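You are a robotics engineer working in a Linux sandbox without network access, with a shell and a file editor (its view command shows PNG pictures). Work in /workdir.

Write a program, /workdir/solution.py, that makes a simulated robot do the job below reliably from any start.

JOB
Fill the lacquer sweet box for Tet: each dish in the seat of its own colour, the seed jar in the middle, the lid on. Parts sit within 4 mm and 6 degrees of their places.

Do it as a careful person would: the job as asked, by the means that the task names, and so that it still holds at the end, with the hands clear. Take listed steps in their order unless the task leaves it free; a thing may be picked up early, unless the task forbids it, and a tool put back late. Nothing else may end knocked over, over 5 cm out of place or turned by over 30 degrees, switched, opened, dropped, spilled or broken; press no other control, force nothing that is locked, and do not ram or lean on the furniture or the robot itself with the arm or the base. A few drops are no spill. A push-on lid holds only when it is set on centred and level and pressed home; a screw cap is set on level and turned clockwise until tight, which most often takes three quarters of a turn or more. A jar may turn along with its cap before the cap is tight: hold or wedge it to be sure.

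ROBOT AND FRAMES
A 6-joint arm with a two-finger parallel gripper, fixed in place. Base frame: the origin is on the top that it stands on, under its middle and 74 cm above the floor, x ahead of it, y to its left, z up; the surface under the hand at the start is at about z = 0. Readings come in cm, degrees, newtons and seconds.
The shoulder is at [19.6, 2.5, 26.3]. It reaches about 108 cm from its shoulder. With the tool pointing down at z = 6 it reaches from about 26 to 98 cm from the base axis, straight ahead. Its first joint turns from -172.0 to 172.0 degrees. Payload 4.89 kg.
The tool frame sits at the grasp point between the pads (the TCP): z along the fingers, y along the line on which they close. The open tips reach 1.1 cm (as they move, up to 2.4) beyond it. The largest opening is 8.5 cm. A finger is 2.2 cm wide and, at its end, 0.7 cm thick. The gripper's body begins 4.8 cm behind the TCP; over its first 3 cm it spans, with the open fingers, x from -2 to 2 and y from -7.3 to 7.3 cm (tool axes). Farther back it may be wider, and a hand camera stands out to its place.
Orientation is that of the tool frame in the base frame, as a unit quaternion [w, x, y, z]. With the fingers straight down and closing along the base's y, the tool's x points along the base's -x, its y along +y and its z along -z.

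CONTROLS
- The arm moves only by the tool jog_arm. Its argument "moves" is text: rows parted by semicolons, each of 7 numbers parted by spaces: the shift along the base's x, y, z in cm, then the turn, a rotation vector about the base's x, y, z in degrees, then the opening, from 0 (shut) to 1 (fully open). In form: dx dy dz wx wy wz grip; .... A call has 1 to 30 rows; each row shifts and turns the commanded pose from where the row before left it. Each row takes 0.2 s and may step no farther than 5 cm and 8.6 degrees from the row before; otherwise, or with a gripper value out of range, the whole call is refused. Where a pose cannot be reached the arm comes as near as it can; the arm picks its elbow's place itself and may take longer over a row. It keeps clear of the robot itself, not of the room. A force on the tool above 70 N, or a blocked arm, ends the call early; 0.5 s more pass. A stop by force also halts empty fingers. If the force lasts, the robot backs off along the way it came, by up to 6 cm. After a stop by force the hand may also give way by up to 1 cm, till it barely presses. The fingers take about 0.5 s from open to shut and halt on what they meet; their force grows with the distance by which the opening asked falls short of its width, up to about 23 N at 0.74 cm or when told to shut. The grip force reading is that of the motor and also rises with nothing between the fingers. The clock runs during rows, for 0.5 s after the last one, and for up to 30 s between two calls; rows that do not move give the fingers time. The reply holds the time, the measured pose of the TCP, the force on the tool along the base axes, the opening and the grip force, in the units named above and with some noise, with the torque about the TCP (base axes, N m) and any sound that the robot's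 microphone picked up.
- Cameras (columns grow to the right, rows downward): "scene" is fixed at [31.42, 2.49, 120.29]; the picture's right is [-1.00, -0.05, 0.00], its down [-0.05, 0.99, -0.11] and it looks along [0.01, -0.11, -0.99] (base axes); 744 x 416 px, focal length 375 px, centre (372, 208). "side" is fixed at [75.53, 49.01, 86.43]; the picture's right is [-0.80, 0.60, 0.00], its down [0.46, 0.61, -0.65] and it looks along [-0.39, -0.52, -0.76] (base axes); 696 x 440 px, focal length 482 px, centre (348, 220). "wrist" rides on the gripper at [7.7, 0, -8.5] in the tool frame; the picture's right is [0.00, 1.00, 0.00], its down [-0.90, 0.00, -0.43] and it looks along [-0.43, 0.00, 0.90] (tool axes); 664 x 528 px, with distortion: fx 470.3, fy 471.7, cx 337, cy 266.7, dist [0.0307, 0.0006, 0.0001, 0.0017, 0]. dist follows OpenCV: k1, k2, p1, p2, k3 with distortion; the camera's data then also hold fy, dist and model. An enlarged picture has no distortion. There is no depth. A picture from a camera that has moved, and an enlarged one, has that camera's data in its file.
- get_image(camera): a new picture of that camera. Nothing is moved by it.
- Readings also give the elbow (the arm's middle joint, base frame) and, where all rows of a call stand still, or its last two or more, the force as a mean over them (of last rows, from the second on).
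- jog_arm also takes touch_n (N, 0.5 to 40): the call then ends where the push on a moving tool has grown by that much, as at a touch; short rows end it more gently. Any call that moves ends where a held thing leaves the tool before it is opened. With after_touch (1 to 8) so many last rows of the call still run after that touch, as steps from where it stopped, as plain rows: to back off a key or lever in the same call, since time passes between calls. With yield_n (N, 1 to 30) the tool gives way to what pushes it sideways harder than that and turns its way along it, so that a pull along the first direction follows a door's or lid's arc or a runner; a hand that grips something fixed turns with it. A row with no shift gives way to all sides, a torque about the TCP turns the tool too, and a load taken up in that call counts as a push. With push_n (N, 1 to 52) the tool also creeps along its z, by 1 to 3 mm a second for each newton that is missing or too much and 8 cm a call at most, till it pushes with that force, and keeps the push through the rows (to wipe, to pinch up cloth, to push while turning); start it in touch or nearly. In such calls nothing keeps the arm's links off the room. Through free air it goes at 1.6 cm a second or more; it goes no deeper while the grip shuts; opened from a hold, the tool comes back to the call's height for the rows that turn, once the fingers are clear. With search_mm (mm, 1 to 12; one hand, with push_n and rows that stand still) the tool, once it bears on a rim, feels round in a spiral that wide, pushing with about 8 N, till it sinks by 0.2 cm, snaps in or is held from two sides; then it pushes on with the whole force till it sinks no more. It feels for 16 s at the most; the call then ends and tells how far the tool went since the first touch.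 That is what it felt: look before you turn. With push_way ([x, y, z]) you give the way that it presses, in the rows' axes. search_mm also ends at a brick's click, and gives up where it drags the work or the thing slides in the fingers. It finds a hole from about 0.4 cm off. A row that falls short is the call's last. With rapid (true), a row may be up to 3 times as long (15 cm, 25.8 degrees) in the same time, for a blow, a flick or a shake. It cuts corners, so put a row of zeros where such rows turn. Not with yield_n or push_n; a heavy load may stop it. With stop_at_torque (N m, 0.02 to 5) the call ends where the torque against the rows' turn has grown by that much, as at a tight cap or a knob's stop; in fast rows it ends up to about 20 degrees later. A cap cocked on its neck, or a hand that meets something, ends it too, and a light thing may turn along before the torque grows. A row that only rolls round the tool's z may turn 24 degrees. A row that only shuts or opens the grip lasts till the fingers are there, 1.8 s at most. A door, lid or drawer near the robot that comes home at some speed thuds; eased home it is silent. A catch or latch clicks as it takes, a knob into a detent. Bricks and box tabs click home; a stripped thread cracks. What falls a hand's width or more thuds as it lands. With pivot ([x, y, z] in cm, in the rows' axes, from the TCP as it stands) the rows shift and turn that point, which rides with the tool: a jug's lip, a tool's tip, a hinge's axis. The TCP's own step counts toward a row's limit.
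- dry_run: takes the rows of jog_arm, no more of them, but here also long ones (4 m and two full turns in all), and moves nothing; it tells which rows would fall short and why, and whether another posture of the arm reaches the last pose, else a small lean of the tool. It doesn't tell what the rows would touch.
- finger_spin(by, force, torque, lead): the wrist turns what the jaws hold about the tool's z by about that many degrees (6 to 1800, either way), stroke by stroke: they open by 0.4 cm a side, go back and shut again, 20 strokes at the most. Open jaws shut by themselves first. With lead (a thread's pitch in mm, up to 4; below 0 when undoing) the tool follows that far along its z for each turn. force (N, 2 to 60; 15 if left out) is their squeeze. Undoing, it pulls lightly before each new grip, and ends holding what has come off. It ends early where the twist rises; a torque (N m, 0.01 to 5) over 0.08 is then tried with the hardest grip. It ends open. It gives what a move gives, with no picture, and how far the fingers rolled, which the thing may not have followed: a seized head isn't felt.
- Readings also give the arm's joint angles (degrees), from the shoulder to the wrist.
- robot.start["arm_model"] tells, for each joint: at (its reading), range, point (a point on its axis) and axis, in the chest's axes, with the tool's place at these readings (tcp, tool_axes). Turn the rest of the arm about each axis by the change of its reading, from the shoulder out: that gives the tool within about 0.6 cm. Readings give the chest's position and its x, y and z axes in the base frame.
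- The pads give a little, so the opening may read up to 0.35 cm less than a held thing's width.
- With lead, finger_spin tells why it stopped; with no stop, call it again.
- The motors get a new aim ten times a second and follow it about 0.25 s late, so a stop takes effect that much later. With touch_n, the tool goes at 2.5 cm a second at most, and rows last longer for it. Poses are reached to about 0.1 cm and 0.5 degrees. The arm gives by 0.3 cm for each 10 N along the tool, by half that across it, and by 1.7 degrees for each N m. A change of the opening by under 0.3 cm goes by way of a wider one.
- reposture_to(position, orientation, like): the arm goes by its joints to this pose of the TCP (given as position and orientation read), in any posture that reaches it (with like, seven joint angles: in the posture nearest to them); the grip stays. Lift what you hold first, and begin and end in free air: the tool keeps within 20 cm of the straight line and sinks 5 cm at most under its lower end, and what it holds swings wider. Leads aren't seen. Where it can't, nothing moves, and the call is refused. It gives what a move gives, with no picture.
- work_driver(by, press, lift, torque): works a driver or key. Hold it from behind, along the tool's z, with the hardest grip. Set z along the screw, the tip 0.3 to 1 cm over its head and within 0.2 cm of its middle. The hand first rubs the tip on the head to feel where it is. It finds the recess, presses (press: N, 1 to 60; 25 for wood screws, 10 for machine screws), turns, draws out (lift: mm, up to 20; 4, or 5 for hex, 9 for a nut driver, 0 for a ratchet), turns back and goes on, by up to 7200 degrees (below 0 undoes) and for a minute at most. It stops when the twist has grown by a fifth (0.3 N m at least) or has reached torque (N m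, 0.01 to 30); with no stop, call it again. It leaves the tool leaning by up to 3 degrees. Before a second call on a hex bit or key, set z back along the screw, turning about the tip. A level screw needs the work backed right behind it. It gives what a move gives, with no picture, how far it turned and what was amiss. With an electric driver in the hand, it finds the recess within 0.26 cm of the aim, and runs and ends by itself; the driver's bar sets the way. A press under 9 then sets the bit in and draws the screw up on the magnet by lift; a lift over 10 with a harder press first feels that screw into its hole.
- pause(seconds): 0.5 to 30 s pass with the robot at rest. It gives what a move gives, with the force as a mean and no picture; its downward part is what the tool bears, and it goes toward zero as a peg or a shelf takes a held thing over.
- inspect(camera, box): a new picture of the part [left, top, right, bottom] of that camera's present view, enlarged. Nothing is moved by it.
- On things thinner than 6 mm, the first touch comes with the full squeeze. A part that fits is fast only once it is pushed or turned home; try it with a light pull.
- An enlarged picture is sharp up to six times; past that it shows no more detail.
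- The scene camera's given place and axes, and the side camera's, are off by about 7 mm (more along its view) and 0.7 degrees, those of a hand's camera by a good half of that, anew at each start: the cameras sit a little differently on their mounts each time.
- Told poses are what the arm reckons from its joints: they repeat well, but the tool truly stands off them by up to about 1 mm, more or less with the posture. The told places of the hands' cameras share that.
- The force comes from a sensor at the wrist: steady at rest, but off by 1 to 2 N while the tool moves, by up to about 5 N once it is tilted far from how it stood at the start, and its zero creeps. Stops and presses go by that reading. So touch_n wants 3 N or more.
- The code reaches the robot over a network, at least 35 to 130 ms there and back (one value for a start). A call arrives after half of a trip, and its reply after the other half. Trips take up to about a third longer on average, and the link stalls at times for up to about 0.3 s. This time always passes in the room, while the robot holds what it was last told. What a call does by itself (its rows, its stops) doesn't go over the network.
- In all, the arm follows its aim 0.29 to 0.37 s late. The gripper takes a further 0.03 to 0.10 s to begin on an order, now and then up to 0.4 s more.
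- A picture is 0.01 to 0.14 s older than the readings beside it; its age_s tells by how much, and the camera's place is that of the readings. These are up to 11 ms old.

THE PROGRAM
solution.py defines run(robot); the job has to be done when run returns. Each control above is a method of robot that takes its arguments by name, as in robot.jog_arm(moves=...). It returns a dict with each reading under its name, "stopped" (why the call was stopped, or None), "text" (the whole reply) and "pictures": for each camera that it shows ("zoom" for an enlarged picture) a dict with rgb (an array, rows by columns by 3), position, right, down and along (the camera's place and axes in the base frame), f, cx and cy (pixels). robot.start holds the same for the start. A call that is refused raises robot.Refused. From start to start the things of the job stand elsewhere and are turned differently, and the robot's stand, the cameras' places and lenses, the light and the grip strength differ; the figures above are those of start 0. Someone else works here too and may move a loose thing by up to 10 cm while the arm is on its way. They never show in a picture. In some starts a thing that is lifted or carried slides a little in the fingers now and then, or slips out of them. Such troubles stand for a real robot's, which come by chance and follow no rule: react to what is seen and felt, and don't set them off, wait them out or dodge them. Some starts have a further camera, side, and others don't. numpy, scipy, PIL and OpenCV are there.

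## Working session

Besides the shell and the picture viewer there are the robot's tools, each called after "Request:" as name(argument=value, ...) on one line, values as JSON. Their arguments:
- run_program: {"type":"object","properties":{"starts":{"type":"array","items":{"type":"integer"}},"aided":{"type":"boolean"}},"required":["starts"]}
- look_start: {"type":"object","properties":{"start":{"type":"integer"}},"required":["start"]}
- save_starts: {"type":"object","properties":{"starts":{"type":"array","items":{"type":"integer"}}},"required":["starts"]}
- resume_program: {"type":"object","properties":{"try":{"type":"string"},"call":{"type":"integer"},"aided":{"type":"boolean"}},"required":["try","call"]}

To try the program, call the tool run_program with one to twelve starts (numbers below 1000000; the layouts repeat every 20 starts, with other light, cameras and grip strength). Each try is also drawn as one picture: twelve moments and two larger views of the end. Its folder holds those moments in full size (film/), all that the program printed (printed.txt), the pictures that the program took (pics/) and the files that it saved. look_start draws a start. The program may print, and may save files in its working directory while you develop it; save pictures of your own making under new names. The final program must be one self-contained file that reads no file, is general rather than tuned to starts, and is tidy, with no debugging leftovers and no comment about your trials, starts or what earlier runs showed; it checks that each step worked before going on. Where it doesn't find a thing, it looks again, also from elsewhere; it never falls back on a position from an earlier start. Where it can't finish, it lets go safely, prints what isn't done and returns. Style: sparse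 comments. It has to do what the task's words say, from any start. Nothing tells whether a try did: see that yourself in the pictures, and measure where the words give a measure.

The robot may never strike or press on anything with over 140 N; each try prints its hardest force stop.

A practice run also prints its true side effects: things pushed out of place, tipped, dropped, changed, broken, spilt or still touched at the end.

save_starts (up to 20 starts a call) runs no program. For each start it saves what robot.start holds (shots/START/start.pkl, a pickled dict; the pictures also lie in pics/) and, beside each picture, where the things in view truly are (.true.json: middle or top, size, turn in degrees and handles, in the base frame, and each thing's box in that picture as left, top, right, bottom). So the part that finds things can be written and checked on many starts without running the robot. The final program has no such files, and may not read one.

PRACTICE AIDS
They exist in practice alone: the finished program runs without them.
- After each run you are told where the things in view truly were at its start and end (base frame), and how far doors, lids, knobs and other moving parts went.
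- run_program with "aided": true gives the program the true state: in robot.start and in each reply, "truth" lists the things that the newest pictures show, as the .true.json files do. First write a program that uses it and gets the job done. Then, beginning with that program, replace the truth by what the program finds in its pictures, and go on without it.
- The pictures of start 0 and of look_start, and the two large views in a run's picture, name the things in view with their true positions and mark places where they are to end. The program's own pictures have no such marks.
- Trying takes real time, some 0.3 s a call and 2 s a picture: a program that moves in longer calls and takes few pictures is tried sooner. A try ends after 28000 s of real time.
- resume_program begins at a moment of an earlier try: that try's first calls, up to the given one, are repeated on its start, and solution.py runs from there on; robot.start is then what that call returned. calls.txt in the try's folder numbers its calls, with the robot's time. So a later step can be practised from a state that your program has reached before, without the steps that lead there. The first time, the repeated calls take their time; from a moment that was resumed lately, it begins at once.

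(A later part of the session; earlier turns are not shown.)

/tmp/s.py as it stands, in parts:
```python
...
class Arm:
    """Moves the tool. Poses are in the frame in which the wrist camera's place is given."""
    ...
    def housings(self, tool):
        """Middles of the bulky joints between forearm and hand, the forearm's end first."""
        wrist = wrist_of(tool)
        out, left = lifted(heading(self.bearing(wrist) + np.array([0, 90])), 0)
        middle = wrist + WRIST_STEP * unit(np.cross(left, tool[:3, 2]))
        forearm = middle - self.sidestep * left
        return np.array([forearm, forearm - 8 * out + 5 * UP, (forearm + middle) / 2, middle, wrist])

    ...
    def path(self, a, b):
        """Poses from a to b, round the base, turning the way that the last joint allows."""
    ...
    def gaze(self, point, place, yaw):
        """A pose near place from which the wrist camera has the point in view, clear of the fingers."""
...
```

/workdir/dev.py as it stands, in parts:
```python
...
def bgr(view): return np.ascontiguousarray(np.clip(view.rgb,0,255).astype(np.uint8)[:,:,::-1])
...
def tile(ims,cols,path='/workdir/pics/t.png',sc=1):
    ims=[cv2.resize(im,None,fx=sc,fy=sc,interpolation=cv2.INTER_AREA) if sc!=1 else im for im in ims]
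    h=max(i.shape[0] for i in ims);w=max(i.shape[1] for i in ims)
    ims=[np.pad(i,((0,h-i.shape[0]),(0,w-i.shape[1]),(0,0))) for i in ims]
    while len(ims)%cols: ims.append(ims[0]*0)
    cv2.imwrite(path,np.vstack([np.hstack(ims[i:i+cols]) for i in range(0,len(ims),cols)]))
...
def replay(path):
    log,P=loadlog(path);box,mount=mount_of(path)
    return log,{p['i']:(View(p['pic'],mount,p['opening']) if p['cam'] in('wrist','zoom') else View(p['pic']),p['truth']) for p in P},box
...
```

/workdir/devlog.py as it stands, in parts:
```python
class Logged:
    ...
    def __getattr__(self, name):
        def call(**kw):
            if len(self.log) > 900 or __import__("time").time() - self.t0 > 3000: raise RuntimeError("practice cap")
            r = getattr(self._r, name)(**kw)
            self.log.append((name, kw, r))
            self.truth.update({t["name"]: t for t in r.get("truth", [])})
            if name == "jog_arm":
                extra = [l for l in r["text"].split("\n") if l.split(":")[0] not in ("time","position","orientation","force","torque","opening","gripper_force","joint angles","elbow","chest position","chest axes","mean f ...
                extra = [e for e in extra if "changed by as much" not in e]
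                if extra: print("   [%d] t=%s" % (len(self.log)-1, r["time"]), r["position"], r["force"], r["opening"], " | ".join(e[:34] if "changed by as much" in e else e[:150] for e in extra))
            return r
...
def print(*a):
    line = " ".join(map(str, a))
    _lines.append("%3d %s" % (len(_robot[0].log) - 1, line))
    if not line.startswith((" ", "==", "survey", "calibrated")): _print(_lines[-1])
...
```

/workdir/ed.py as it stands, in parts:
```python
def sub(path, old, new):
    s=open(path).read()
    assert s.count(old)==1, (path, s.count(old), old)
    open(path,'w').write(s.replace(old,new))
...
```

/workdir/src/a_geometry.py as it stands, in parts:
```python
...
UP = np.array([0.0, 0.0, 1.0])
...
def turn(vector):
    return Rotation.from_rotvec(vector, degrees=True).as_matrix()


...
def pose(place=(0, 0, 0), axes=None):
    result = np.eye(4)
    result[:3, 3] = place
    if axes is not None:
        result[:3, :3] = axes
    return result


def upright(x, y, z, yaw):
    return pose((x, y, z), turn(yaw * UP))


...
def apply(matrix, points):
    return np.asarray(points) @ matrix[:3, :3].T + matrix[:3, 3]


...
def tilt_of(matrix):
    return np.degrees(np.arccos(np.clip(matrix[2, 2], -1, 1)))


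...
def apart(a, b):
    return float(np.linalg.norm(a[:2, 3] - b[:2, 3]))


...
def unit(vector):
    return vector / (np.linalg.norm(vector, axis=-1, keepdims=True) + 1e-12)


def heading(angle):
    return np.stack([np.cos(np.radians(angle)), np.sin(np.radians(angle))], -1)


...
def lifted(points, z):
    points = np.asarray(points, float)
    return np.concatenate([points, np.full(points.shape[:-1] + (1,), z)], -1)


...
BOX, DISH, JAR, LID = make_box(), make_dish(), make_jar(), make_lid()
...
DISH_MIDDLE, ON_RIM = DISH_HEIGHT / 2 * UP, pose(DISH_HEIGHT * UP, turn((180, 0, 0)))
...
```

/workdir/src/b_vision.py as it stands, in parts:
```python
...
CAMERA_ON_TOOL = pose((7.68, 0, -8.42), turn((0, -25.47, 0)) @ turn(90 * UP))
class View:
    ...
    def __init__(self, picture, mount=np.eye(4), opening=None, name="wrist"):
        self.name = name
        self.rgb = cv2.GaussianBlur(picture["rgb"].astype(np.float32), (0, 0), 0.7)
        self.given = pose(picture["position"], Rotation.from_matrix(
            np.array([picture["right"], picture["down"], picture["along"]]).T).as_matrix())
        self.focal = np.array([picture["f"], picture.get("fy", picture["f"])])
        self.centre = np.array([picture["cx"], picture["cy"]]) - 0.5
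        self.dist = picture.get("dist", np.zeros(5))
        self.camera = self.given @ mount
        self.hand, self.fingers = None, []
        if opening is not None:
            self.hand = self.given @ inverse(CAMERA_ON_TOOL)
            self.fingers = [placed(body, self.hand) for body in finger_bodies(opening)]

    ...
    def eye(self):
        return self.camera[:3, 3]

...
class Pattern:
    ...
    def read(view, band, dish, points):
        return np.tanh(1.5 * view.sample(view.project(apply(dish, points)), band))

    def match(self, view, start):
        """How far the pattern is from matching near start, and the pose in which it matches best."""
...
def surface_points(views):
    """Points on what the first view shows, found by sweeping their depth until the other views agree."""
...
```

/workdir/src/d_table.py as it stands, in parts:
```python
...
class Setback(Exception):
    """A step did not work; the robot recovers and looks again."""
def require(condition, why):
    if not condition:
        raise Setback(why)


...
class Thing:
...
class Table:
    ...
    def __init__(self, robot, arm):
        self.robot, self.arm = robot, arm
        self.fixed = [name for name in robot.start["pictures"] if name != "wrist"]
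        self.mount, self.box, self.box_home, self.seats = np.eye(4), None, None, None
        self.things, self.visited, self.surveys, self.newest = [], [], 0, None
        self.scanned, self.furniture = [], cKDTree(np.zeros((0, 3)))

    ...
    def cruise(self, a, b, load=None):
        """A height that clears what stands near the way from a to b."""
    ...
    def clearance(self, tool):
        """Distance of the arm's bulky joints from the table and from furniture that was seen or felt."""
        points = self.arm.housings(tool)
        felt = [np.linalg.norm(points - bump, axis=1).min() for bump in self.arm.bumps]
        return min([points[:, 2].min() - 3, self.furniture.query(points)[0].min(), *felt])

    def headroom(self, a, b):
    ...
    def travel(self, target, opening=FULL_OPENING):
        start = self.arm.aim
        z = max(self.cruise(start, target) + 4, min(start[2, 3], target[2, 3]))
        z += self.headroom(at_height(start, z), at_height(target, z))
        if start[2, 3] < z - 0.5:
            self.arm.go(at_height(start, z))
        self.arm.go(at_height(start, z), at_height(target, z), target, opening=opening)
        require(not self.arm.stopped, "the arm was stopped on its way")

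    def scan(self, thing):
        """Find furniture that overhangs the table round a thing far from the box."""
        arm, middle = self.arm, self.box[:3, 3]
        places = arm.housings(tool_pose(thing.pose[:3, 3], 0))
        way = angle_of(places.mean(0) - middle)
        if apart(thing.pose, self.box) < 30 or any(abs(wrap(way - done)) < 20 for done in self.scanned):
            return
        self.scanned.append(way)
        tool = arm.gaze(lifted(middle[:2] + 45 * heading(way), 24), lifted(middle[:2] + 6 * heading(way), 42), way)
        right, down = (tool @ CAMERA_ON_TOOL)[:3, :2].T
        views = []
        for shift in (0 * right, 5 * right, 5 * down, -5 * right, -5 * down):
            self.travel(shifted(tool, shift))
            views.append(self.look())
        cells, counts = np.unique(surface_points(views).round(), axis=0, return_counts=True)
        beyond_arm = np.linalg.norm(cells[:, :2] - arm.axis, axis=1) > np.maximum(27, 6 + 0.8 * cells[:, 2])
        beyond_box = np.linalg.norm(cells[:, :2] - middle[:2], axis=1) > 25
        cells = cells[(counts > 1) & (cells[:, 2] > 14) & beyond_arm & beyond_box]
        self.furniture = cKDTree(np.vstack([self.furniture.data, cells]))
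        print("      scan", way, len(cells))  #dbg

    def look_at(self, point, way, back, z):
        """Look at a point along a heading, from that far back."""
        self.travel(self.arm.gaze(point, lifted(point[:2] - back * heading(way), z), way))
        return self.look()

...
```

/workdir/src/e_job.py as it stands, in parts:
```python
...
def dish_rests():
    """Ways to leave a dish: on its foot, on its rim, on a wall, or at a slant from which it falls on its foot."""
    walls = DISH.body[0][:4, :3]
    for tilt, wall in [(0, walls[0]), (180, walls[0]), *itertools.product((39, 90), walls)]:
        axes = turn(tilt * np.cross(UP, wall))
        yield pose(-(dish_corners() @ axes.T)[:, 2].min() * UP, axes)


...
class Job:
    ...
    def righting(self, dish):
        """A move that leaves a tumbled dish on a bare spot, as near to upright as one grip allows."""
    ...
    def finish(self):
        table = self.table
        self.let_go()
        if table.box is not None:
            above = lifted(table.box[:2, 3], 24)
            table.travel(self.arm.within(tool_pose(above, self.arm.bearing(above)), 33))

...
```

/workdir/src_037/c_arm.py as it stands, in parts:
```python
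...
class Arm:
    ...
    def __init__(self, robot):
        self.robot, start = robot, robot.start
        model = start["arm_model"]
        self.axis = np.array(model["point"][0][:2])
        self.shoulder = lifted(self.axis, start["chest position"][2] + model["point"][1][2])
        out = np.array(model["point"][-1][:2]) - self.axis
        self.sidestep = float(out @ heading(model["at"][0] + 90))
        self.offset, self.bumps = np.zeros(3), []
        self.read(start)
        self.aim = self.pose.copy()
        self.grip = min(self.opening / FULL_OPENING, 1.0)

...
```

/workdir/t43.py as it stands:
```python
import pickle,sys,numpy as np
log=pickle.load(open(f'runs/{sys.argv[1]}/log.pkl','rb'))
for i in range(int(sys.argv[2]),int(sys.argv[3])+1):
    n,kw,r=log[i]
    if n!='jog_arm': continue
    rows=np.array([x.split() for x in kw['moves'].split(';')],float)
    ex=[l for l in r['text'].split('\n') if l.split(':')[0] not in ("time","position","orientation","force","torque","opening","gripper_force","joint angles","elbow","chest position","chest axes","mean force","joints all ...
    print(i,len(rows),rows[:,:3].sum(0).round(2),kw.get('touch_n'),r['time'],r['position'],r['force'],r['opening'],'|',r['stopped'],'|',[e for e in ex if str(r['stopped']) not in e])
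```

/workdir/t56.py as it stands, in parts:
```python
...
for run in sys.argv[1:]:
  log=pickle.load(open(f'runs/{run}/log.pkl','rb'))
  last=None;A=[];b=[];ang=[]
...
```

View /workdir/runs/040_start4/film.png

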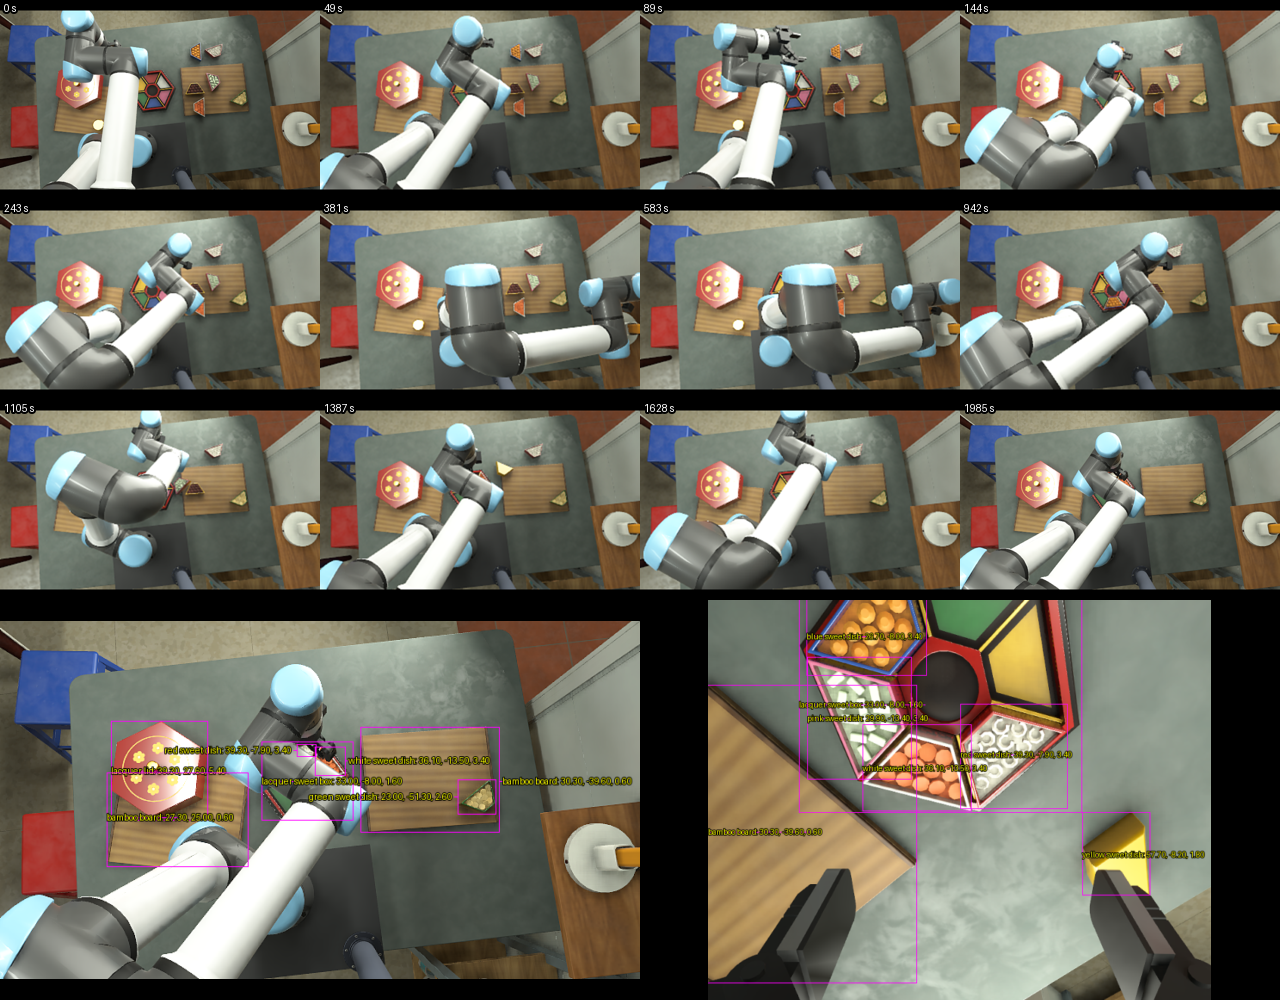

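```bash
cd /workdir && cat dev.py; python3 t43.py 040_start4 172 183 | cut -c1-220; grep -n "TURN\|poised\|gripped\|contour" runs/040_start{0,1,4}/trace.txt | cut -c1-170
```

```text
import pickle, json, glob, time, sys
exec(''.join(open(f).read() for f in sorted(glob.glob('/workdir/src/[a-d]_*.py'))))
np.set_printoptions(precision=2,suppress=True,linewidth=200)
def truth_pose(t):
    c=t['centre'];z=c[2]-t['size'][2]/2
    return upright(c[0],c[1],z,t['yaw']-90)
def shape_of(n): return DISH if 'dish' in n else BOX if 'sweet box' in n else JAR if 'jar' in n else LID if 'lid' in n else None
def draw(im,view,shape,m,col=(255,255,0)):
    for a,b,f in zip(apply(m,shape.middle-shape.half*.6),apply(m,shape.middle+shape.half*.6),shape.face@m[:3,:3].T):
        if (view.eye-a)@f>0: cv2.line(im,*[tuple(np.round(view.project(q)*16).astype(int).tolist()) for q in (a,b)],col,1,cv2.LINE_AA,4)
def bgr(view): return np.ascontiguousarray(np.clip(view.rgb,0,255).astype(np.uint8)[:,:,::-1])
def start(s):
    d=pickle.load(open(f'/workdir/shots/{s}/start.pkl','rb'));T={}
    for f in glob.glob(f'/workdir/shots/{s}/pics/*.true.json'):
        for t in json.load(open(f))['things']: T[t['name']]=t
    return d,T
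def loadlog(path):
    log=pickle.load(open(glob.glob(f'/workdir/runs/{path}/log.pkl')[0],'rb'));out=[];op=8.5;T={}
    for i,(n,kw,r) in enumerate(log):
        op=r.get('opening',op);T={**T,**{t['name']:t for t in r.get('truth',[])}}
        for cam,p in r.get('pictures',{}).items(): out.append(dict(i=i,cam=cam,pic=p,opening=op,truth=T,fresh=[t['name'] for t in r.get('truth',[])]))
    return log,out
def tile(ims,cols,path='/workdir/pics/t.png',sc=1):
    ims=[cv2.resize(im,None,fx=sc,fy=sc,interpolation=cv2.INTER_AREA) if sc!=1 else im for im in ims]
    h=max(i.shape[0] for i in ims);w=max(i.shape[1] for i in ims)
    ims=[np.pad(i,((0,h-i.shape[0]),(0,w-i.shape[1]),(0,0))) for i in ims]
    while len(ims)%cols: ims.append(ims[0]*0)
    cv2.imwrite(path,np.vstack([np.hstack(ims[i:i+cols]) for i in range(0,len(ims),cols)]))
def label(im,t): cv2.putText(im,str(t),(4,16),0,.55,(0,255,255),1,cv2.LINE_AA);return im
def mount_of(path):
    import re
    import os
    f=f'/workdir/runs/{path}/trace.txt'
    l=[x for x in open(f if os.path.exists(f) else f.replace('trace','printed')) if 'calibrated' in x][-1]
    a,b=[np.array(x.split(),float) for x in re.findall(r'\[(.*?)\]',l)];return step_pose(a),step_pose(b)
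def replay(path):
    log,P=loadlog(path);box,mount=mount_of(path)
    return log,{p['i']:(View(p['pic'],mount,p['opening']) if p['cam'] in('wrist','zoom') else View(p['pic']),p['truth']) for p in P},box
def case(k):
    c=pickle.load(open(f'/workdir/tumble/{k}.pkl','rb'))
    for v in c['views']: v.rgb=v.rgb.astype(np.float32)
    return c
172 16 [  0.89 -27.55   0.  ] None 363.9 [38.69, -35.83, 18.94] [-0.3, 0.8, 0.1] 8.53 | None | []
173 15 [-11.54 -18.79   9.06] None 367.7 [27.2, -54.57, 27.99] [-0.1, 0.0, -0.2] 8.53 | None | []
175 18 [-0.6   7.02  0.01] None 372.2 [26.59, -47.51, 27.98] [-0.1, -0.3, -0.4] 8.53 | None | []
177 17 [-7.04 -0.59  0.  ] None 376.5 [19.56, -48.14, 27.99] [0.0, -0.1, -0.4] 8.53 | None | []
179 18 [ 0.56 -7.03 -0.01] None 380.9 [20.1, -55.1, 27.95] [0.2, 0.7, -0.1] 8.53 | None | []
181 28 [ 4.84 12.34 -8.86] None 411.2 [20.17, -55.11, 19.68] [0.0, 0.5, -0.3] 8.53 | stopped in row 6: the force on the tool passed its limit at 70 N (the readings are from after the stop); the commanded pose is now the 
182 20 [17.66 46.85 -0.69] None 415.9 [37.82, -8.19, 19.0] [0.6, -0.3, 1.0] 8.53 | None | ['stops so far: 1, the hardest at 70 N']
runs/040_start0/trace.txt:26:105       contour 0.21 0.66 1.00 [ 50.97 -12.28   1.38] tilt 5 open 1.97 0.00
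runs/040_start0/trace.txt:53:163       contour 0.50 0.66 1.00 [ 31.83 -16.53   4.75] tilt 19 open 1.93 0.00
runs/040_start0/trace.txt:88:255       contour 0.53 0.79 0.97 [ 28.75 -21.5    2.64] tilt 90 open 0.02 0.00
runs/040_start0/trace.txt:89:261       contour 0.46 0.63 0.97 [ 28.68 -21.54   2.59] tilt 91 open 0.01 0.22
runs/040_start0/trace.txt:91:265    TURN (69, 39) cost 32 3.6 5.1 tilt 89 tool 1 -> 51 [53.56 -5.41  1.63]
runs/040_start0/trace.txt:92:268       poised 0.63 0.81 1.00 [-0.11  0.01 -0.08  1.09  0.31  0.7 ]
runs/040_start0/trace.txt:93:271       gripped 3.59 [0.23 0.56 0.61]
runs/040_start0/trace.txt:95:278 TURNED pink dish 89 (90, 'err 0.3') (69, 39) 3.6 -> 0
runs/040_start0/trace.txt:96:288       contour 0.32 0.77 1.00 [53.22 -4.88  1.86] tilt 2 open 2.03 0.00
runs/040_start0/trace.txt:133:377       contour 0.59 0.74 1.00 [ 34.3  -24.78   2.89] tilt 9 open 2.04 0.00
runs/040_start0/trace.txt:170:456       contour 0.70 0.79 1.00 [ 49.9  -20.2    1.85] tilt 1 open 2.02 0.00
runs/040_start0/trace.txt:198:513       contour 0.46 0.61 1.00 [ 48.61 -31.72   1.73] tilt 6 open 2.02 0.00
runs/040_start1/trace.txt:16: 81       contour 0.34 0.62 0.85 [ 42.42 -46.05   1.86] tilt 10 open -1.19 0.00
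runs/040_start1/trace.txt:17: 87       contour 0.40 0.63 1.00 [ 42.5  -45.99   1.89] tilt 170 open 0.00 -0.67
runs/040_start1/trace.txt:19: 90    TURN (25, 180) cost 168 5.3 6.8 tilt 170 tool 15 -> 10 [ 53.42 -10.88   3.6 ]
runs/040_start1/trace.txt:20: 93       poised 0.60 0.73 1.00 [ 0.06 -0.01 -0.04  0.29 -0.13  0.19]
runs/040_start1/trace.txt:21: 96       gripped 5.33 [0.33 0.54 0.71]
runs/040_start1/trace.txt:23:103 TURNED blue dish 170 (171, 'err 0.3') (25, 180) 5.3 -> 180
runs/040_start1/trace.txt:24:113       contour 0.48 0.63 1.00 [ 53.43 -11.17   1.3 ] tilt 3 open -1.07 0.00
runs/040_start1/trace.txt:25:119       contour 0.41 0.54 1.00 [ 53.44 -11.08   1.52] tilt 180 open 0.00 -0.34
runs/040_start1/trace.txt:27:130    TURN (24, 180) cost 169 5.3 6.8 tilt 180 tool 18 -> 18 [49.57 10.37  3.6 ]
runs/040_start1/trace.txt:28:133       poised 0.54 0.55 1.00 [-0.02  0.02 -0.04  0.38 -0.07 -0.32]
runs/040_start1/trace.txt:29:136       gripped 5.33 [-0.22  0.34  1.37]
runs/040_start1/trace.txt:31:143 TURNED blue dish 180 (180, 'err 0.3') (24, 180) 5.3 -> 180
runs/040_start1/trace.txt:32:153       contour 0.44 0.62 1.00 [49.61 10.36  1.41] tilt 2 open -0.83 0.00
runs/040_start1/trace.txt:33:159       contour 0.50 0.62 1.00 [49.63 10.35  1.51] tilt 178 open 0.00 -0.86
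runs/040_start1/trace.txt:35:162    TURN (23, 180) cost 172 5.3 6.8 tilt 178 tool 25 -> 25 [ 53.42 -10.88   3.6 ]
runs/040_start1/trace.txt:36:165       poised 0.58 0.75 1.00 [-0.11 -0.03 -0.03  0.43  2.59 -0.36]
runs/040_start1/trace.txt:37:168       gripped 5.33 [-0.65 -0.47 -0.72]
runs/040_start1/trace.txt:39:175 TURNED blue dish 178 (180, 'err 0.3') (23, 180) 5.3 -> 180
runs/040_start1/trace.txt:40:184       contour 0.41 0.61 1.00 [ 53.5  -10.68   1.26] tilt 3 open -1.15 0.00
runs/040_start1/trace.txt:41:190       contour 0.52 0.59 1.00 [ 53.43 -10.7    1.53] tilt 179 open 0.00 -1.02
runs/040_start1/trace.txt:43:197    TURN (25, 180) cost 175 5.3 6.8 tilt 179 tool 10 -> 10 [49.57 10.37  3.6 ]
runs/040_start1/trace.txt:44:200       poised 0.51 0.52 1.00 [-0.06 -0.01 -0.01  0.63  1.52 -0.49]
runs/040_start1/trace.txt:45:203       gripped 5.33 [-0.2   0.28  0.09]
runs/040_start1/trace.txt:47:210 TURNED blue dish 179 (180, 'err 0.3') (25, 180) 5.3 -> 180
runs/040_start1/trace.txt:48:220       contour 0.43 0.58 1.00 [49.76 10.31  1.44] tilt 2 open -0.82 0.00
runs/040_start1/trace.txt:49:226       contour 0.60 0.71 1.00 [49.64 10.24  1.57] tilt 177 open 0.00 -0.34
runs/040_start1/trace.txt:51:229    TURN (38, 180) cost 176 5.3 6.8 tilt 177 tool 10 -> 10 [ 53.42 -10.88   3.6 ]
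runs/040_start1/trace.txt:52:232       poised 0.69 0.86 1.00 [-0.03 -0.03  0.05  0.48  1.06  0.1 ]
runs/040_start1/trace.txt:53:235       gripped 5.33 [-1.55 -0.13  1.43]
runs/040_start1/trace.txt:55:242 TURNED blue dish 177 (180, 'err 0.2') (38, 180) 5.3 -> 180
runs/040_start1/trace.txt:56:251       contour 0.40 0.65 1.00 [ 53.36 -10.9    1.36] tilt 3 open -1.04 0.00
runs/040_start1/trace.txt:57:257       contour 0.45 0.62 1.00 [ 53.42 -10.91   1.48] tilt 179 open 0.00 -0.71
runs/040_start1/trace.txt:59:264    TURN (39, 180) cost 175 5.3 6.8 tilt 179 tool 17 -> 18 [49.57 10.37  3.6 ]
runs/040_start1/trace.txt:60:268       poised 0.65 0.77 1.00 [-0.   -0.01 -0.    0.12  0.11  0.2 ]
runs/040_start1/trace.txt:61:271       gripped 5.33 [-0.02 -0.57 -0.27]
runs/040_start1/trace.txt:63:278 TURNED blue dish 179 (180, 'err 0.3') (39, 180) 5.3 -> 180
runs/040_start1/trace.txt:64:287       contour 0.52 0.70 1.00 [49.58 10.39  1.19] tilt 5 open -0.71 0.00
runs/040_start1/trace.txt:65:293       contour 0.52 0.65 1.00 [49.61 10.44  1.46] tilt 179 open 0.00 -1.13
runs/040_start1/trace.txt:67:296    TURN (40, 180) cost 177 5.3 6.8 tilt 179 tool 25 -> 25 [ 53.42 -10.88   3.6 ]
runs/040_start1/trace.txt:68:299       poised 0.66 0.75 1.00 [-0.    0.   -0.01  0.07  0.09  0.03]
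runs/040_start1/trace.txt:69:302       gripped 5.28 [ 0.08  0.15 -1.24]
runs/040_start1/trace.txt:71:309 TURNED blue dish 179 (180, 'err 0.4') (40, 180) 5.3 -> 180
runs/040_start1/trace.txt:85:348       contour 0.62 0.72 1.00 [ 35.58 -22.55   1.94] tilt 2 open 2.05 0.00
runs/040_start1/trace.txt:122:435       contour 0.58 0.75 1.00 [46.45 -7.88  2.88] tilt 90 open -0.03 0.00
runs/040_start1/trace.txt:123:441       contour 0.42 0.62 0.94 [46.42 -7.97  2.83] tilt 89 open 0.21 -0.09
runs/040_start1/trace.txt:125:446    TURN (53, 39) cost 33 3.6 5.1 tilt 89 tool 1 -> 51 [52.26 13.33  1.81]
runs/040_start1/trace.txt:126:449       poised 0.60 0.83 1.00 [-0.01  0.08 -0.02 -0.16  0.46 -0.23]
runs/040_start1/trace.txt:127:452       gripped 3.65 [-0.04 -0.09 -0.37]
runs/040_start1/trace.txt:130:459 TURNED pink dish 89 (90, 'err 0.1') (53, 39) 3.6 -> 34
runs/040_start1/trace.txt:131:469       contour 0.28 0.79 1.00 [51.78 13.26  1.93] tilt 2 open 2.05 0.00
runs/040_start1/trace.txt:158:528       contour 0.73 0.83 1.00 [ 33.62 -22.84   2.  ] tilt 1 open 2.06 0.00
runs/040_start1/trace.txt:168:552       contour 0.55 0.75 1.00 [ 33.43 -22.88   1.67] tilt 2 open 2.06 0.00
runs/040_start1/trace.txt:195:610       contour 0.80 0.82 1.00 [ 43.42 -19.53   2.79] tilt 89 open 0.00 -0.04
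runs/040_start1/trace.txt:196:616       contour 0.68 0.71 1.00 [ 43.38 -19.6    2.7 ] tilt 90 open 0.19 -0.06
runs/040_start1/trace.txt:198:625    TURN (68, 39) cost 32 3.6 5.1 tilt 90 tool 1 -> 51 [ 57.18 -23.27   1.67]
runs/040_start1/trace.txt:199:629       poised 0.73 0.98 1.00 [ 0.02  0.03 -0.02 -0.47  0.01 -0.36]
runs/040_start1/trace.txt:200:632       gripped 3.6 [-0.59 -0.28  0.13]
runs/040_start1/trace.txt:202:639 TURNED white dish 90 (90, 'err 0.0') (68, 39) 3.6 -> 0
runs/040_start1/trace.txt:203:648       contour 0.63 0.65 1.00 [ 56.61 -23.5    1.93] tilt 0 open 2.05 0.00
runs/040_start1/trace.txt:229:707       contour 0.59 0.70 1.00 [48.21 -9.96  2.67] tilt 91 open -0.06 0.00
runs/040_start1/trace.txt:230:713       contour 0.47 0.62 0.92 [ 48.18 -10.     2.74] tilt 89 open 0.22 -0.10
runs/040_start1/trace.txt:232:716    TURN (68, 39) cost 31 3.6 5.1 tilt 89 tool 1 -> 51 [ 51.8  -23.89   1.67]
runs/040_start1/trace.txt:233:719       poised 0.61 0.79 1.00 [-0.02  0.01 -0.03 -0.88  0.92 -0.21]
runs/040_start1/trace.txt:234:722       gripped 3.6 [-0.26 -0.39 -0.58]
runs/040_start1/trace.txt:236:729 TURNED red dish 89 (90, 'err 0.1') (68, 39) 3.6 -> 0
runs/040_start1/trace.txt:237:738       contour 0.32 0.56 1.00 [ 51.48 -24.02   1.65] tilt 2 open 1.36 0.00
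runs/040_start4/trace.txt:26:105       contour 0.14 0.67 1.00 [ 48.71 -13.01   1.42] tilt 2 open 2.00 0.00
runs/040_start4/trace.txt:56:180       contour 0.21 0.54 1.00 [ 23.06 -51.4    2.43] tilt 2 open 2.02 0.00
runs/040_start4/trace.txt:66:192       contour 0.19 0.49 1.00 [ 23.08 -51.4    2.39] tilt 2 open 2.02 0.00
runs/040_start4/trace.txt:80:206       contour 0.20 0.51 1.00 [ 23.08 -51.39   2.42] tilt 2 open 2.02 0.00
runs/040_start4/trace.txt:90:218       contour 0.20 0.49 1.00 [ 23.08 -51.4    2.41] tilt 2 open 2.02 0.00
runs/040_start4/trace.txt:102:231       contour 0.19 0.48 1.00 [ 23.06 -51.39   2.39] tilt 2 open 2.02 0.00
runs/040_start4/trace.txt:114:244       contour 0.21 0.51 1.00 [ 23.07 -51.39   2.37] tilt 2 open 2.02 0.00
runs/040_start4/trace.txt:124:256       contour 0.19 0.48 1.00 [ 23.07 -51.39   2.4 ] tilt 2 open 2.02 0.00
runs/040_start4/trace.txt:157:287       contour 0.37 0.80 0.97 [ 34.57 -23.36   3.08] tilt 2 open 2.04 0.00
runs/040_start4/trace.txt:209:328       contour 0.92 0.92 1.00 [ 24.84 -19.43   3.13] tilt 90 open 0.00 -0.05
runs/040_start4/trace.txt:213:334       contour 0.85 0.86 1.00 [ 24.86 -19.39   3.24] tilt 90 open 0.00 -0.08
runs/040_start4/trace.txt:217:338    TURN (54, 39) cost 45 3.6 5.1 tilt 90 tool 32 -> 53 [ 53.65 -10.99   1.78]
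runs/040_start4/trace.txt:220:341       poised 0.75 0.96 1.00 [-0.04 -0.06  0.05  0.03 -0.41 -0.38]
runs/040_start4/trace.txt:224:344       gripped 3.59 [ 0.7  -0.05  1.11]
runs/040_start4/trace.txt:232:351 TURNED white dish 90 (90, 'err 0.2') (54, 39) 3.6 -> 0
runs/040_start4/trace.txt:238:360       contour 0.68 0.71 1.00 [ 53.48 -11.13   1.95] tilt 2 open 2.02 0.00
runs/040_start4/trace.txt:280:398       contour 0.45 0.80 1.00 [ 34.5  -22.58   3.14] tilt 30 open 1.59 0.00
runs/040_start4/trace.txt:284:404       contour 0.50 0.78 0.98 [ 34.55 -22.59   3.1 ] tilt 29 open 1.06 0.00
runs/040_start4/trace.txt:287:407    TURN (6, 0) cost -3 5.3 6.8 tilt 29 tool 19 -> 18 [ 52.02 -16.53  -0.03]
runs/040_start4/trace.txt:290:410       poised 0.78 0.91 1.00 [-0.05 -0.05 -0.04  0.31  1.2   0.11]
runs/040_start4/trace.txt:294:413       gripped 5.33 [ 0.16 -0.1   0.28]
runs/040_start4/trace.txt:302:420 TURNED pink dish 29 (26, 'err 0.3') (6, 0) 5.3 -> 0
runs/040_start4/trace.txt:308:429       contour 0.21 0.60 1.00 [ 51.95 -16.47   1.52] tilt 4 open 2.02 0.00
runs/040_start4/trace.txt:374:487       contour 0.72 0.81 0.97 [ 41.76 -24.56   2.54] tilt 2 open -1.15 0.00
runs/040_start4/trace.txt:378:493       contour 0.63 0.67 1.00 [ 41.62 -24.57   2.7 ] tilt 175 open 0.00 -0.50
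runs/040_start4/trace.txt:382:497    TURN (36, 180) cost 159 5.3 6.8 tilt 175 tool 6 -> 10 [ 53.04 -13.78   3.57]
runs/040_start4/trace.txt:385:500       poised 0.66 0.85 1.00 [-0.02  0.01  0.01 -0.13  0.65 -0.13]
runs/040_start4/trace.txt:389:503       gripped 5.28 [-0.14  0.52 -0.5 ]
runs/040_start4/trace.txt:397:510 TURNED yellow dish 175 (176, 'err 0.3') (36, 180) 5.3 -> 180
runs/040_start4/trace.txt:403:519       contour 0.48 0.59 1.00 [ 52.97 -13.89   1.32] tilt 3 open -1.61 0.00
runs/040_start4/trace.txt:407:525       contour 0.72 0.78 1.00 [ 52.99 -13.78   1.52] tilt 179 open 0.00 -0.98
runs/040_start4/trace.txt:410:528    TURN (35, 180) cost 165 5.3 6.8 tilt 179 tool 19 -> 18 [53.1  -2.37  3.57]
runs/040_start4/trace.txt:413:531       poised 0.59 0.01 1.00 [-0.    0.    0.    0.02  0.06 -0.04]
runs/040_start4/trace.txt:423:543       contour 0.45 0.67 1.00 [ 61.23 -14.08   1.33] tilt 5 open -1.51 0.00
runs/040_start4/trace.txt:427:549       contour 0.58 0.62 1.00 [ 61.2  -14.13   1.5 ] tilt 180 open 0.00 -0.94
runs/040_start4/trace.txt:430:552    TURN (37, 180) cost 168 5.3 6.8 tilt 180 tool 0 -> 0 [ 52.05 -16.49   3.57]
runs/040_start4/trace.txt:433:555       poised 0.65 0.68 1.00 [-0.01 -0.03  0.04 -0.06  0.97  0.48]
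runs/040_start4/trace.txt:437:558       gripped 5.28 [-0.76  0.38 -0.39]
runs/040_start4/trace.txt:445:565 TURNED yellow dish 180 (180, 'err 0.4') (37, 180) 5.3 -> 180
runs/040_start4/trace.txt:451:574       contour 0.54 0.66 1.00 [ 52.01 -16.62   1.32] tilt 2 open -1.46 0.00
runs/040_start4/trace.txt:455:580       contour 0.65 0.73 1.00 [ 52.05 -16.51   1.57] tilt 177 open 0.00 -1.02
runs/040_start4/trace.txt:458:583    TURN (38, 180) cost 167 5.3 6.8 tilt 177 tool 9 -> 10 [53.71 -5.2   3.57]
runs/040_start4/trace.txt:461:586       poised 0.62 0.72 1.00 [-0.01 -0.03  0.   -0.07  0.31  0.03]
runs/040_start4/trace.txt:465:589       gripped 5.33 [-0.36  0.26  0.28]
runs/040_start4/trace.txt:474:600       contour 0.53 0.61 1.00 [ 52.03 -16.77   1.32] tilt 1 open -1.40 0.00
runs/040_start4/trace.txt:478:606       contour 0.61 0.67 1.00 [ 52.06 -16.69   1.57] tilt 179 open 0.00 -1.05
runs/040_start4/trace.txt:481:609    TURN (34, 180) cost 171 5.3 6.8 tilt 179 tool 26 -> 25 [57.88 -8.09  3.57]
runs/040_start4/trace.txt:484:612       poised 0.63 0.48 1.00 [ 0.   -0.03 -0.01 -0.52  0.02  0.32]
runs/040_start4/trace.txt:488:615       gripped 5.33 [-1.4   1.19 -2.46]
runs/040_start4/trace.txt:496:622 TURNED yellow dish 179 (180, 'err 0.3') (34, 180) 5.3 -> 180
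runs/040_start4/trace.txt:526:651       contour 0.39 0.65 1.00 [ 49.26 -27.89   1.57] tilt 6 open 1.94 0.00
```

```bash
cd /workdir && cat > t90.py <<'E'
from dev import *
log,V,box=replay('040_start4')
ks=[i for i in V if 141<=i<=150]; print(ks)
views=[V[i][0] for i in ks]
cells,counts=np.unique(surface_points(views).round(),axis=0,return_counts=True)
axis=np.array(log[0][2]['arm_model']['point'][0][:2]);middle=box[:3,3]
ba=np.linalg.norm(cells[:, :2] - axis, axis=1) > np.maximum(27, 6 + 0.8 * cells[:, 2])
bb=np.linalg.norm(cells[:, :2] - middle[:2], axis=1) > 25
cells=cells[(counts>1)&(cells[:,2]>14)&ba&bb];T=cKDTree(cells)
for i in (181,193,207):
    r=log[i][2];w,x,y,z=r['orientation'];P=pose(r['position'],Rotation.from_quat([x,y,z,w]).as_matrix())
    for p in [(9.7,0,-9.5),(7.7,0,-8.5),(0,7,-5),(0,-7,-5),(0,0,-12),(0,0,-24)]:
        q=apply(P,p);d,k=T.query(q);print(i,p,q,'%.1f'%d,cells[k])
near=cells[np.linalg.norm(cells[:,:2]-(15,-60),axis=1)<14]
print(len(near));print(near[::8].astype(int).tolist())
tile([bgr(v) for v in views[:2]]+[bgr(V[i][0]) for i in (174,176,178,180)],3,sc=0.7)
E
python3 t90.py
```

```text
[142, 144, 146, 148, 150]
181 (9.7, 0, -9.5) [ 13.6  -62.57  28.92] 2.5 [ 13. -64.  27.]
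181 (7.7, 0, -8.5) [ 14.94 -61.05  27.98] 2.2 [ 13. -61.  27.]
181 (0, 7, -5) [ 14.82 -50.58  24.67] 4.5 [ 14. -55.  25.]
181 (0, -7, -5) [ 25.34 -59.83  24.68] 7.4 [ 18. -60.  24.]
181 (0, 0, -12) [ 19.96 -55.34  31.68] 6.4 [ 17. -55.  26.]
181 (0, 0, -24) [ 19.74 -55.57  43.67] 11.9 [ 13. -63.  50.]
193 (9.7, 0, -9.5) [ 13.05 -63.08  30.11] 3.2 [ 13. -64.  27.]
193 (7.7, 0, -8.5) [ 14.38 -61.53  29.2 ] 2.7 [ 13. -61.  27.]
193 (0, 7, -5) [ 14.21 -50.98  26.14] 3.7 [ 12. -54.  26.]
193 (0, -7, -5) [ 24.78 -60.16  25.97] 7.1 [ 18. -60.  24.]
193 (0, 0, -12) [ 19.36 -55.87  33.05] 7.5 [ 17. -55.  26.]
193 (0, 0, -24) [ 19.11 -56.37  45.03] 10.3 [ 13. -63.  50.]
207 (9.7, 0, -9.5) [ 13.09 -62.66  29.92] 3.2 [ 13. -64.  27.]
207 (7.7, 0, -8.5) [ 14.42 -61.14  28.96] 2.4 [ 13. -61.  27.]
207 (0, 7, -5) [ 14.28 -50.66  25.66] 4.1 [ 12. -54.  26.]
207 (0, -7, -5) [ 24.79 -59.91  25.58] 7.0 [ 18. -60.  24.]
207 (0, 0, -12) [ 19.47 -55.42  32.62] 7.1 [ 17. -55.  26.]
207 (0, 0, -24) [ 19.37 -55.65  44.61] 11.1 [ 13. -63.  50.]
452
[[2, -63, 52], [2, -56, 26], [3, -63, 51], [3, -56, 26], [4, -64, 54], [4, -57, 26], [5, -64, 35], [5, -63, 32], [5, -58, 26], [6, -65, 51], [6, -64, 49], [6, -63, 45], [7, -64, 43], [7, -63, 41], [7, -56, 24], [8, -66, 37], [8, -65, 46], [8, -64, 43], [8, -63, 40], [8, -62, 35], [8, -57, 26], [9, -67, 37], [9, -66, 47], [9, -65, 42], [9, -64, 40], [9, -63, 35], [9, -62, 33], [9, -57, 26], [10, -68, 26], [10, -66, 30], [10, -66, 46], [10, -65, 52], [10, -62, 27], [10, -55, 24], [11, -67, 33], [11, -62, 27], [11, -55, 25], [12, -64, 18], [12, -59, 25], [13, -71, 28], [13, -65, 20], [13, -64, 53], [13, -62, 54], [13, -55, 25], [14, -68, 17], [14, -65, 53], [14, -64, 59], [14, -55, 24], [15, -65, 53], [15, -63, 55], [16, -69, 26], [16, -65, 59], [17, -73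, 24], [17, -69, 23], [17, -65, 55], [17, -62, 25], [18, -66, 57]]
```

View /workdir/pics/t.png

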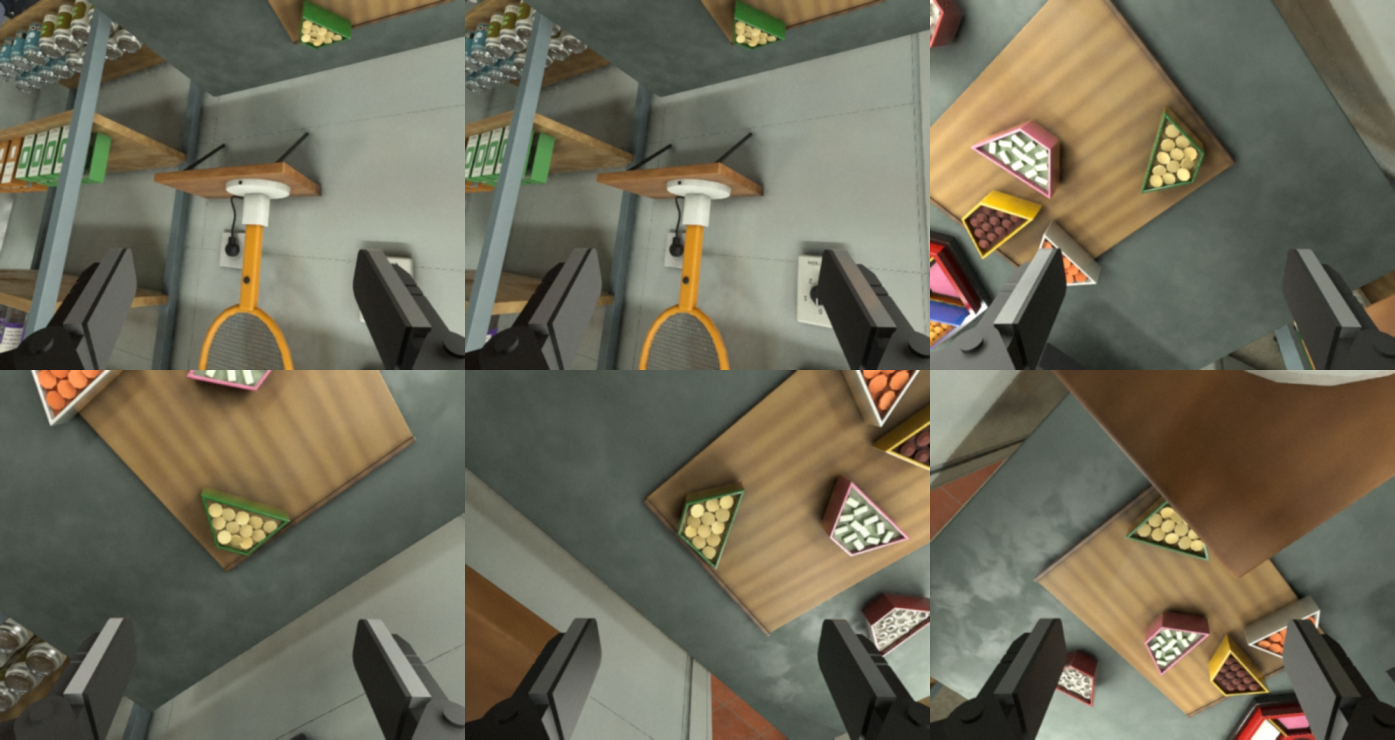

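```bash
cd /workdir && cat > t91.py <<'E'
from dev import *
import re,os
for run in sys.argv[1:]:
    if not os.path.exists(f'runs/{run}/log.pkl'): continue
    log,V,box=replay(run)
    class R: start=log[0][2]
    arm=Arm(R);allc=[]
    for l in open(f'runs/{run}/trace.txt'):
        m=re.match(r'\s*(\d+)\s+scan',l)
        if not m: continue
        ks=sorted(i for i in V if i<=int(m[1]))[-5:]
        cells,counts=np.unique(surface_points([V[i][0] for i in ks]).round(),axis=0,return_counts=True)
        ba=np.linalg.norm(cells[:, :2] - arm.axis, axis=1) > np.maximum(27, 6 + 0.8 * cells[:, 2])
        bb=np.linalg.norm(cells[:, :2] - box[:2,3], axis=1) > 25
        allc.append(cells[(counts>1)&(cells[:,2]>14)&ba&bb])
    if not allc: continue
    T=cKDTree(np.vstack(allc));out=[]
    for i,(n,kw,r) in enumerate(log):
        if n!='jog_arm': continue
        w,x,y,z=r['orientation'];P=pose(r['position'],Rotation.from_quat([x,y,z,w]).as_matrix())
        h=T.query(arm.housings(P))[0].min();b=T.query(apply(P,(0,0,-7)))[0];c=T.query(apply(P,(8,0,-9.5)))[0]+3
        if min(h,b,c)<9.5 and (P[2,3]>14 or min(b,c)<h): out.append("%d:z%.0f h%.1f b%.1f c%.1f"%(i,P[2,3],h,b,c))
    print(run,len(out),out[:14])
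    del log,V
E
python3 t91.py $(ls runs | grep -E '^0(37|39|40|36)_')
```

```text
037_start14 0 []
037_start402 0 []
037_start411 0 []
037_start413 0 []
039_start0 4 ['173:z11 h12.6 b9.7 c7.7', '175:z8 h11.6 b11.7 c9.0', '177:z9 h11.9 b11.5 c8.8', '183:z11 h12.7 b9.9 c8.1']
039_start1 0 []
039_start10 0 []
039_start12 0 []
039_start13 0 []
039_start16 0 []
039_start2 0 []
039_start4 0 []
039_start6 4 ['81:z11 h12.5 b9.2 c7.5', '83:z8 h11.1 b11.0 c9.1', '85:z9 h11.3 b10.7 c9.0', '91:z11 h12.3 b9.5 c7.9']
039_start7 0 []
039_start8 0 []
039_start9 0 []
040_start0 4 ['232:z11 h12.6 b10.0 c7.8', '234:z8 h11.7 b11.7 c8.9', '236:z9 h11.7 b11.4 c8.8', '242:z11 h12.8 b10.2 c8.1']
040_start1 1 ['335:z13 h14.7 b8.9 c18.8']
040_start4 18 ['179:z28 h8.7 b9.4 c8.3', '181:z20 h11.8 b3.1 c5.1', '191:z28 h8.0 b9.3 c7.7', '193:z21 h10.2 b3.3 c6.3', '194:z20 h11.4 b3.1 c5.9', '195:z20 h12.0 b3.1 c5.8', '205:z28 h8.1 b9.3 c7.7', '207:z21 h11.0 b3.0 c6.0', '217:z28 h8.2 b9.4 c7.8', '219:z21 h10.3 b3.1 c6.1', '220:z20 h11.5 b3.0 c5.8', '230:z28 h8.2 b9.3 c7.8', '232:z21 h10.3 b3.3 c6.3', '233:z20 h11.8 b3.2 c5.7']
```

```bash
cd /workdir && cat ed.py && cat > e1.py <<'E'
from ed import *
sub(D,'''        self.mount, self.box, self.box_home, self.seats = np.eye(4), None, None, None
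''','''        self.mount, self.box, self.box_home, self.seats = np.eye(4), pose(lifted(arm.axis, 0)), None, None
''')
sub(D,'''        """Distance of the arm's bulky joints from the table and from furniture that was seen or felt."""
        points = self.arm.housings(tool)
        felt = [np.linalg.norm(points - bump, axis=1).min() for bump in self.arm.bumps]
        return min([points[:, 2].min() - 3, self.furniture.query(points)[0].min(), *felt])
''','''        """Distance of the arm's bulky parts from the table and from furniture that was seen or felt."""
        points = self.arm.housings(tool)
        felt = [np.linalg.norm(points - bump, axis=1).min() for bump in self.arm.bumps]
        *joints, gripper, camera = self.furniture.query([*points, *apply(tool, [(0, 0, -7), (8, 0, -9.5)])])[0]
        return min([points[:, 2].min() - 3, *joints, gripper, camera + 4, *felt])

    def add_furniture(self, points):
        points = points[(points[:, 2] > 14) & (np.linalg.norm(points[:, :2] - self.box[:2, 3], axis=1) > 25)]
        self.furniture = cKDTree(np.vstack([self.furniture.data, points]))
''')
sub(D,'''        start = self.arm.aim
        z = max(self.cruise(start, target) + 4, min(start[2, 3], target[2, 3]))
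''','''        """Move the empty hand, changing its height at the end of the way that is nearer to the box."""
        start = self.arm.aim
        outer = max(start, target, key=lambda tool: apart(tool @ CAMERA_ON_TOOL, self.box))
        z = max(self.cruise(start, target) + 4, outer[2, 3])
''')
sub(D,'''        require(not self.arm.stopped, "the arm was stopped on its way")
''','''        if self.arm.stopped:
            self.add_furniture(apply(self.arm.pose, [(8, 0, -7)]))
            raise Setback("the arm was stopped on its way")
''')
sub(D,'''        beyond_box = np.linalg.norm(cells[:, :2] - middle[:2], axis=1) > 25
        cells = cells[(counts > 1) & (cells[:, 2] > 14) & beyond_arm & beyond_box]
        self.furniture = cKDTree(np.vstack([self.furniture.data, cells]))
        print("      scan", way, len(cells))  #dbg
''','''        self.add_furniture(cells[(counts > 1) & beyond_arm])
        print("      scan", way, self.furniture.n)  #dbg
''')
sub(D,'''        """Look at a point along a heading, from that far back."""
        self.travel(self.arm.gaze(point, lifted(point[:2] - back * heading(way), z), way))
''','''        """Look at a point along a heading, from that far back, or from nearer the box if furniture is in the way."""
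        place = point[:2] - back * heading(way)
        inward = unit(self.box[:2, 3] - place)
        tools = [self.arm.gaze(point, lifted(place + shift * inward, z), way) for shift in (0, 4, 8, 12, 16)]
        if self.clearance(tools[0]) < 9: print("SHY", np.array([self.clearance(t) for t in tools]))  #dbg
        self.travel(max(tools, key=lambda tool: min(self.clearance(tool), 9)))
''')
sub(J,'''        if table.box is not None:
''','''        if table.seats is not None:
''')
sub(J,'''    """Ways to leave a dish: on its foot, on its rim, on a wall, or at a slant from which it falls on its foot."""
    walls = DISH.body[0][:4, :3]
    for tilt, wall in [(0, walls[0]), (180, walls[0]), *itertools.product((39, 90), walls)]:
        axes = turn(tilt * np.cross(UP, wall))
''','''    """Ways to leave a dish: on its foot, rim or a wall, or at a slant from which it falls on its foot or a wall."""
    slants = [tilt * np.cross(UP, wall) for tilt in (39, 90) for wall in DISH.body[0][:4, :3]]
    for axes in turn([(0, 0, 0), (180, 0, 0), (105, 0, 0), (-105, 0, 0), *slants]):
''')
E
python3 e1.py && grep -n "box is None\|box is not None" src/*.py; cat > t92.py <<'E'
import time,glob,pickle,sys
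exec(''.join(open(f).read() for f in sorted(glob.glob('/workdir/src/[a-e]_*.py'))))
np.set_printoptions(precision=2,suppress=True,linewidth=200)
class R:
    start=pickle.load(open('shots/0/start.pkl','rb'));Refused=KeyError
job=Job(R());t=job.table;t.box=upright(33,-8,0,0);t.visited=[np.array(p) for p in [(56,-59),(17,-50),(52,12),(31,27),(20,-32)]]
t.bare_spots=lambda d:iter([np.array(p) for p in [(53,-11),(53,-5),(52,-16)]])
job.reachable=lambda m:m[0] if m else None
for place in [(53,-11),(42,-46),(30,-24)]:
  for yaw in range(0,360,45):
    d=Thing(DISH,upright(*place,0,yaw)@ON_RIM);t.things=[d];t0=time.time()
    m=job.righting(d)
    print(place,yaw,m and (m.key,'%.0f'%m.cost,"tool %.0f -> %.0f" % tuple(tilt_of(p @ m.grip @ ON_RIM) for p in (m.start, m.goal))),'%.1fs'%(time.time()-t0))
E
python3 t92.py
```

```text
def sub(path, old, new):
    s=open(path).read()
    assert s.count(old)==1, (path, s.count(old), old)
    open(path,'w').write(s.replace(old,new))
def between(path, a, b, new):
    s=open(path).read()
    i=s.index(a); j=s.index(b,i)
    open(path,'w').write(s[:i]+new+s[j:])
A,B,C,D,J=('src/'+n+'.py' for n in ('a_geometry','b_vision','c_arm','d_table','e_job'))
(53, -11) 0 ((43, 105), '117', 'tool 46 -> 29') 0.8s
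(53, -11) 45 ((34, 105), '107', 'tool 25 -> 50') 0.5s
(53, -11) 90 ((34, 105), '107', 'tool 25 -> 50') 0.5s
(53, -11) 135 ((32, 105), '107', 'tool 46 -> 29') 0.5s
(53, -11) 180 ((32, 105), '117', 'tool 46 -> 29') 0.7s
(53, -11) 225 ((23, 105), '107', 'tool 25 -> 50') 0.5s
(53, -11) 270 ((23, 105), '107', 'tool 25 -> 50') 0.5s
(53, -11) 315 ((43, 105), '107', 'tool 46 -> 29') 0.5s
(42, -46) 0 ((34, 105), '107', 'tool 25 -> 50') 0.6s
(42, -46) 45 ((34, 105), '107', 'tool 25 -> 50') 0.8s
(42, -46) 90 ((31, 105), '107', 'tool 39 -> 36') 0.6s
(42, -46) 135 ((40, 105), '109', 'tool 25 -> 50') 0.6s
(42, -46) 180 ((23, 105), '107', 'tool 25 -> 50') 0.6s
(42, -46) 225 ((23, 105), '107', 'tool 25 -> 50') 0.7s
(42, -46) 270 ((42, 105), '107', 'tool 39 -> 36') 0.7s
(42, -46) 315 ((29, 105), '109', 'tool 25 -> 50') 0.6s
(30, -24) 0 ((43, 105), '105', 'tool 46 -> 29') 0.5s
(30, -24) 45 ((43, 105), '105', 'tool 46 -> 29') 0.5s
(30, -24) 90 ((42, 105), '106', 'tool 39 -> 36') 0.5s
(30, -24) 135 ((30, 105), '106', 'tool 32 -> 43') 0.8s
(30, -24) 180 ((32, 105), '105', 'tool 46 -> 29') 0.6s
(30, -24) 225 ((32, 105), '105', 'tool 46 -> 29') 0.6s
(30, -24) 270 ((31, 105), '106', 'tool 39 -> 36') 0.6s
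(30, -24) 315 ((41, 105), '106', 'tool 32 -> 43') 0.9s
```

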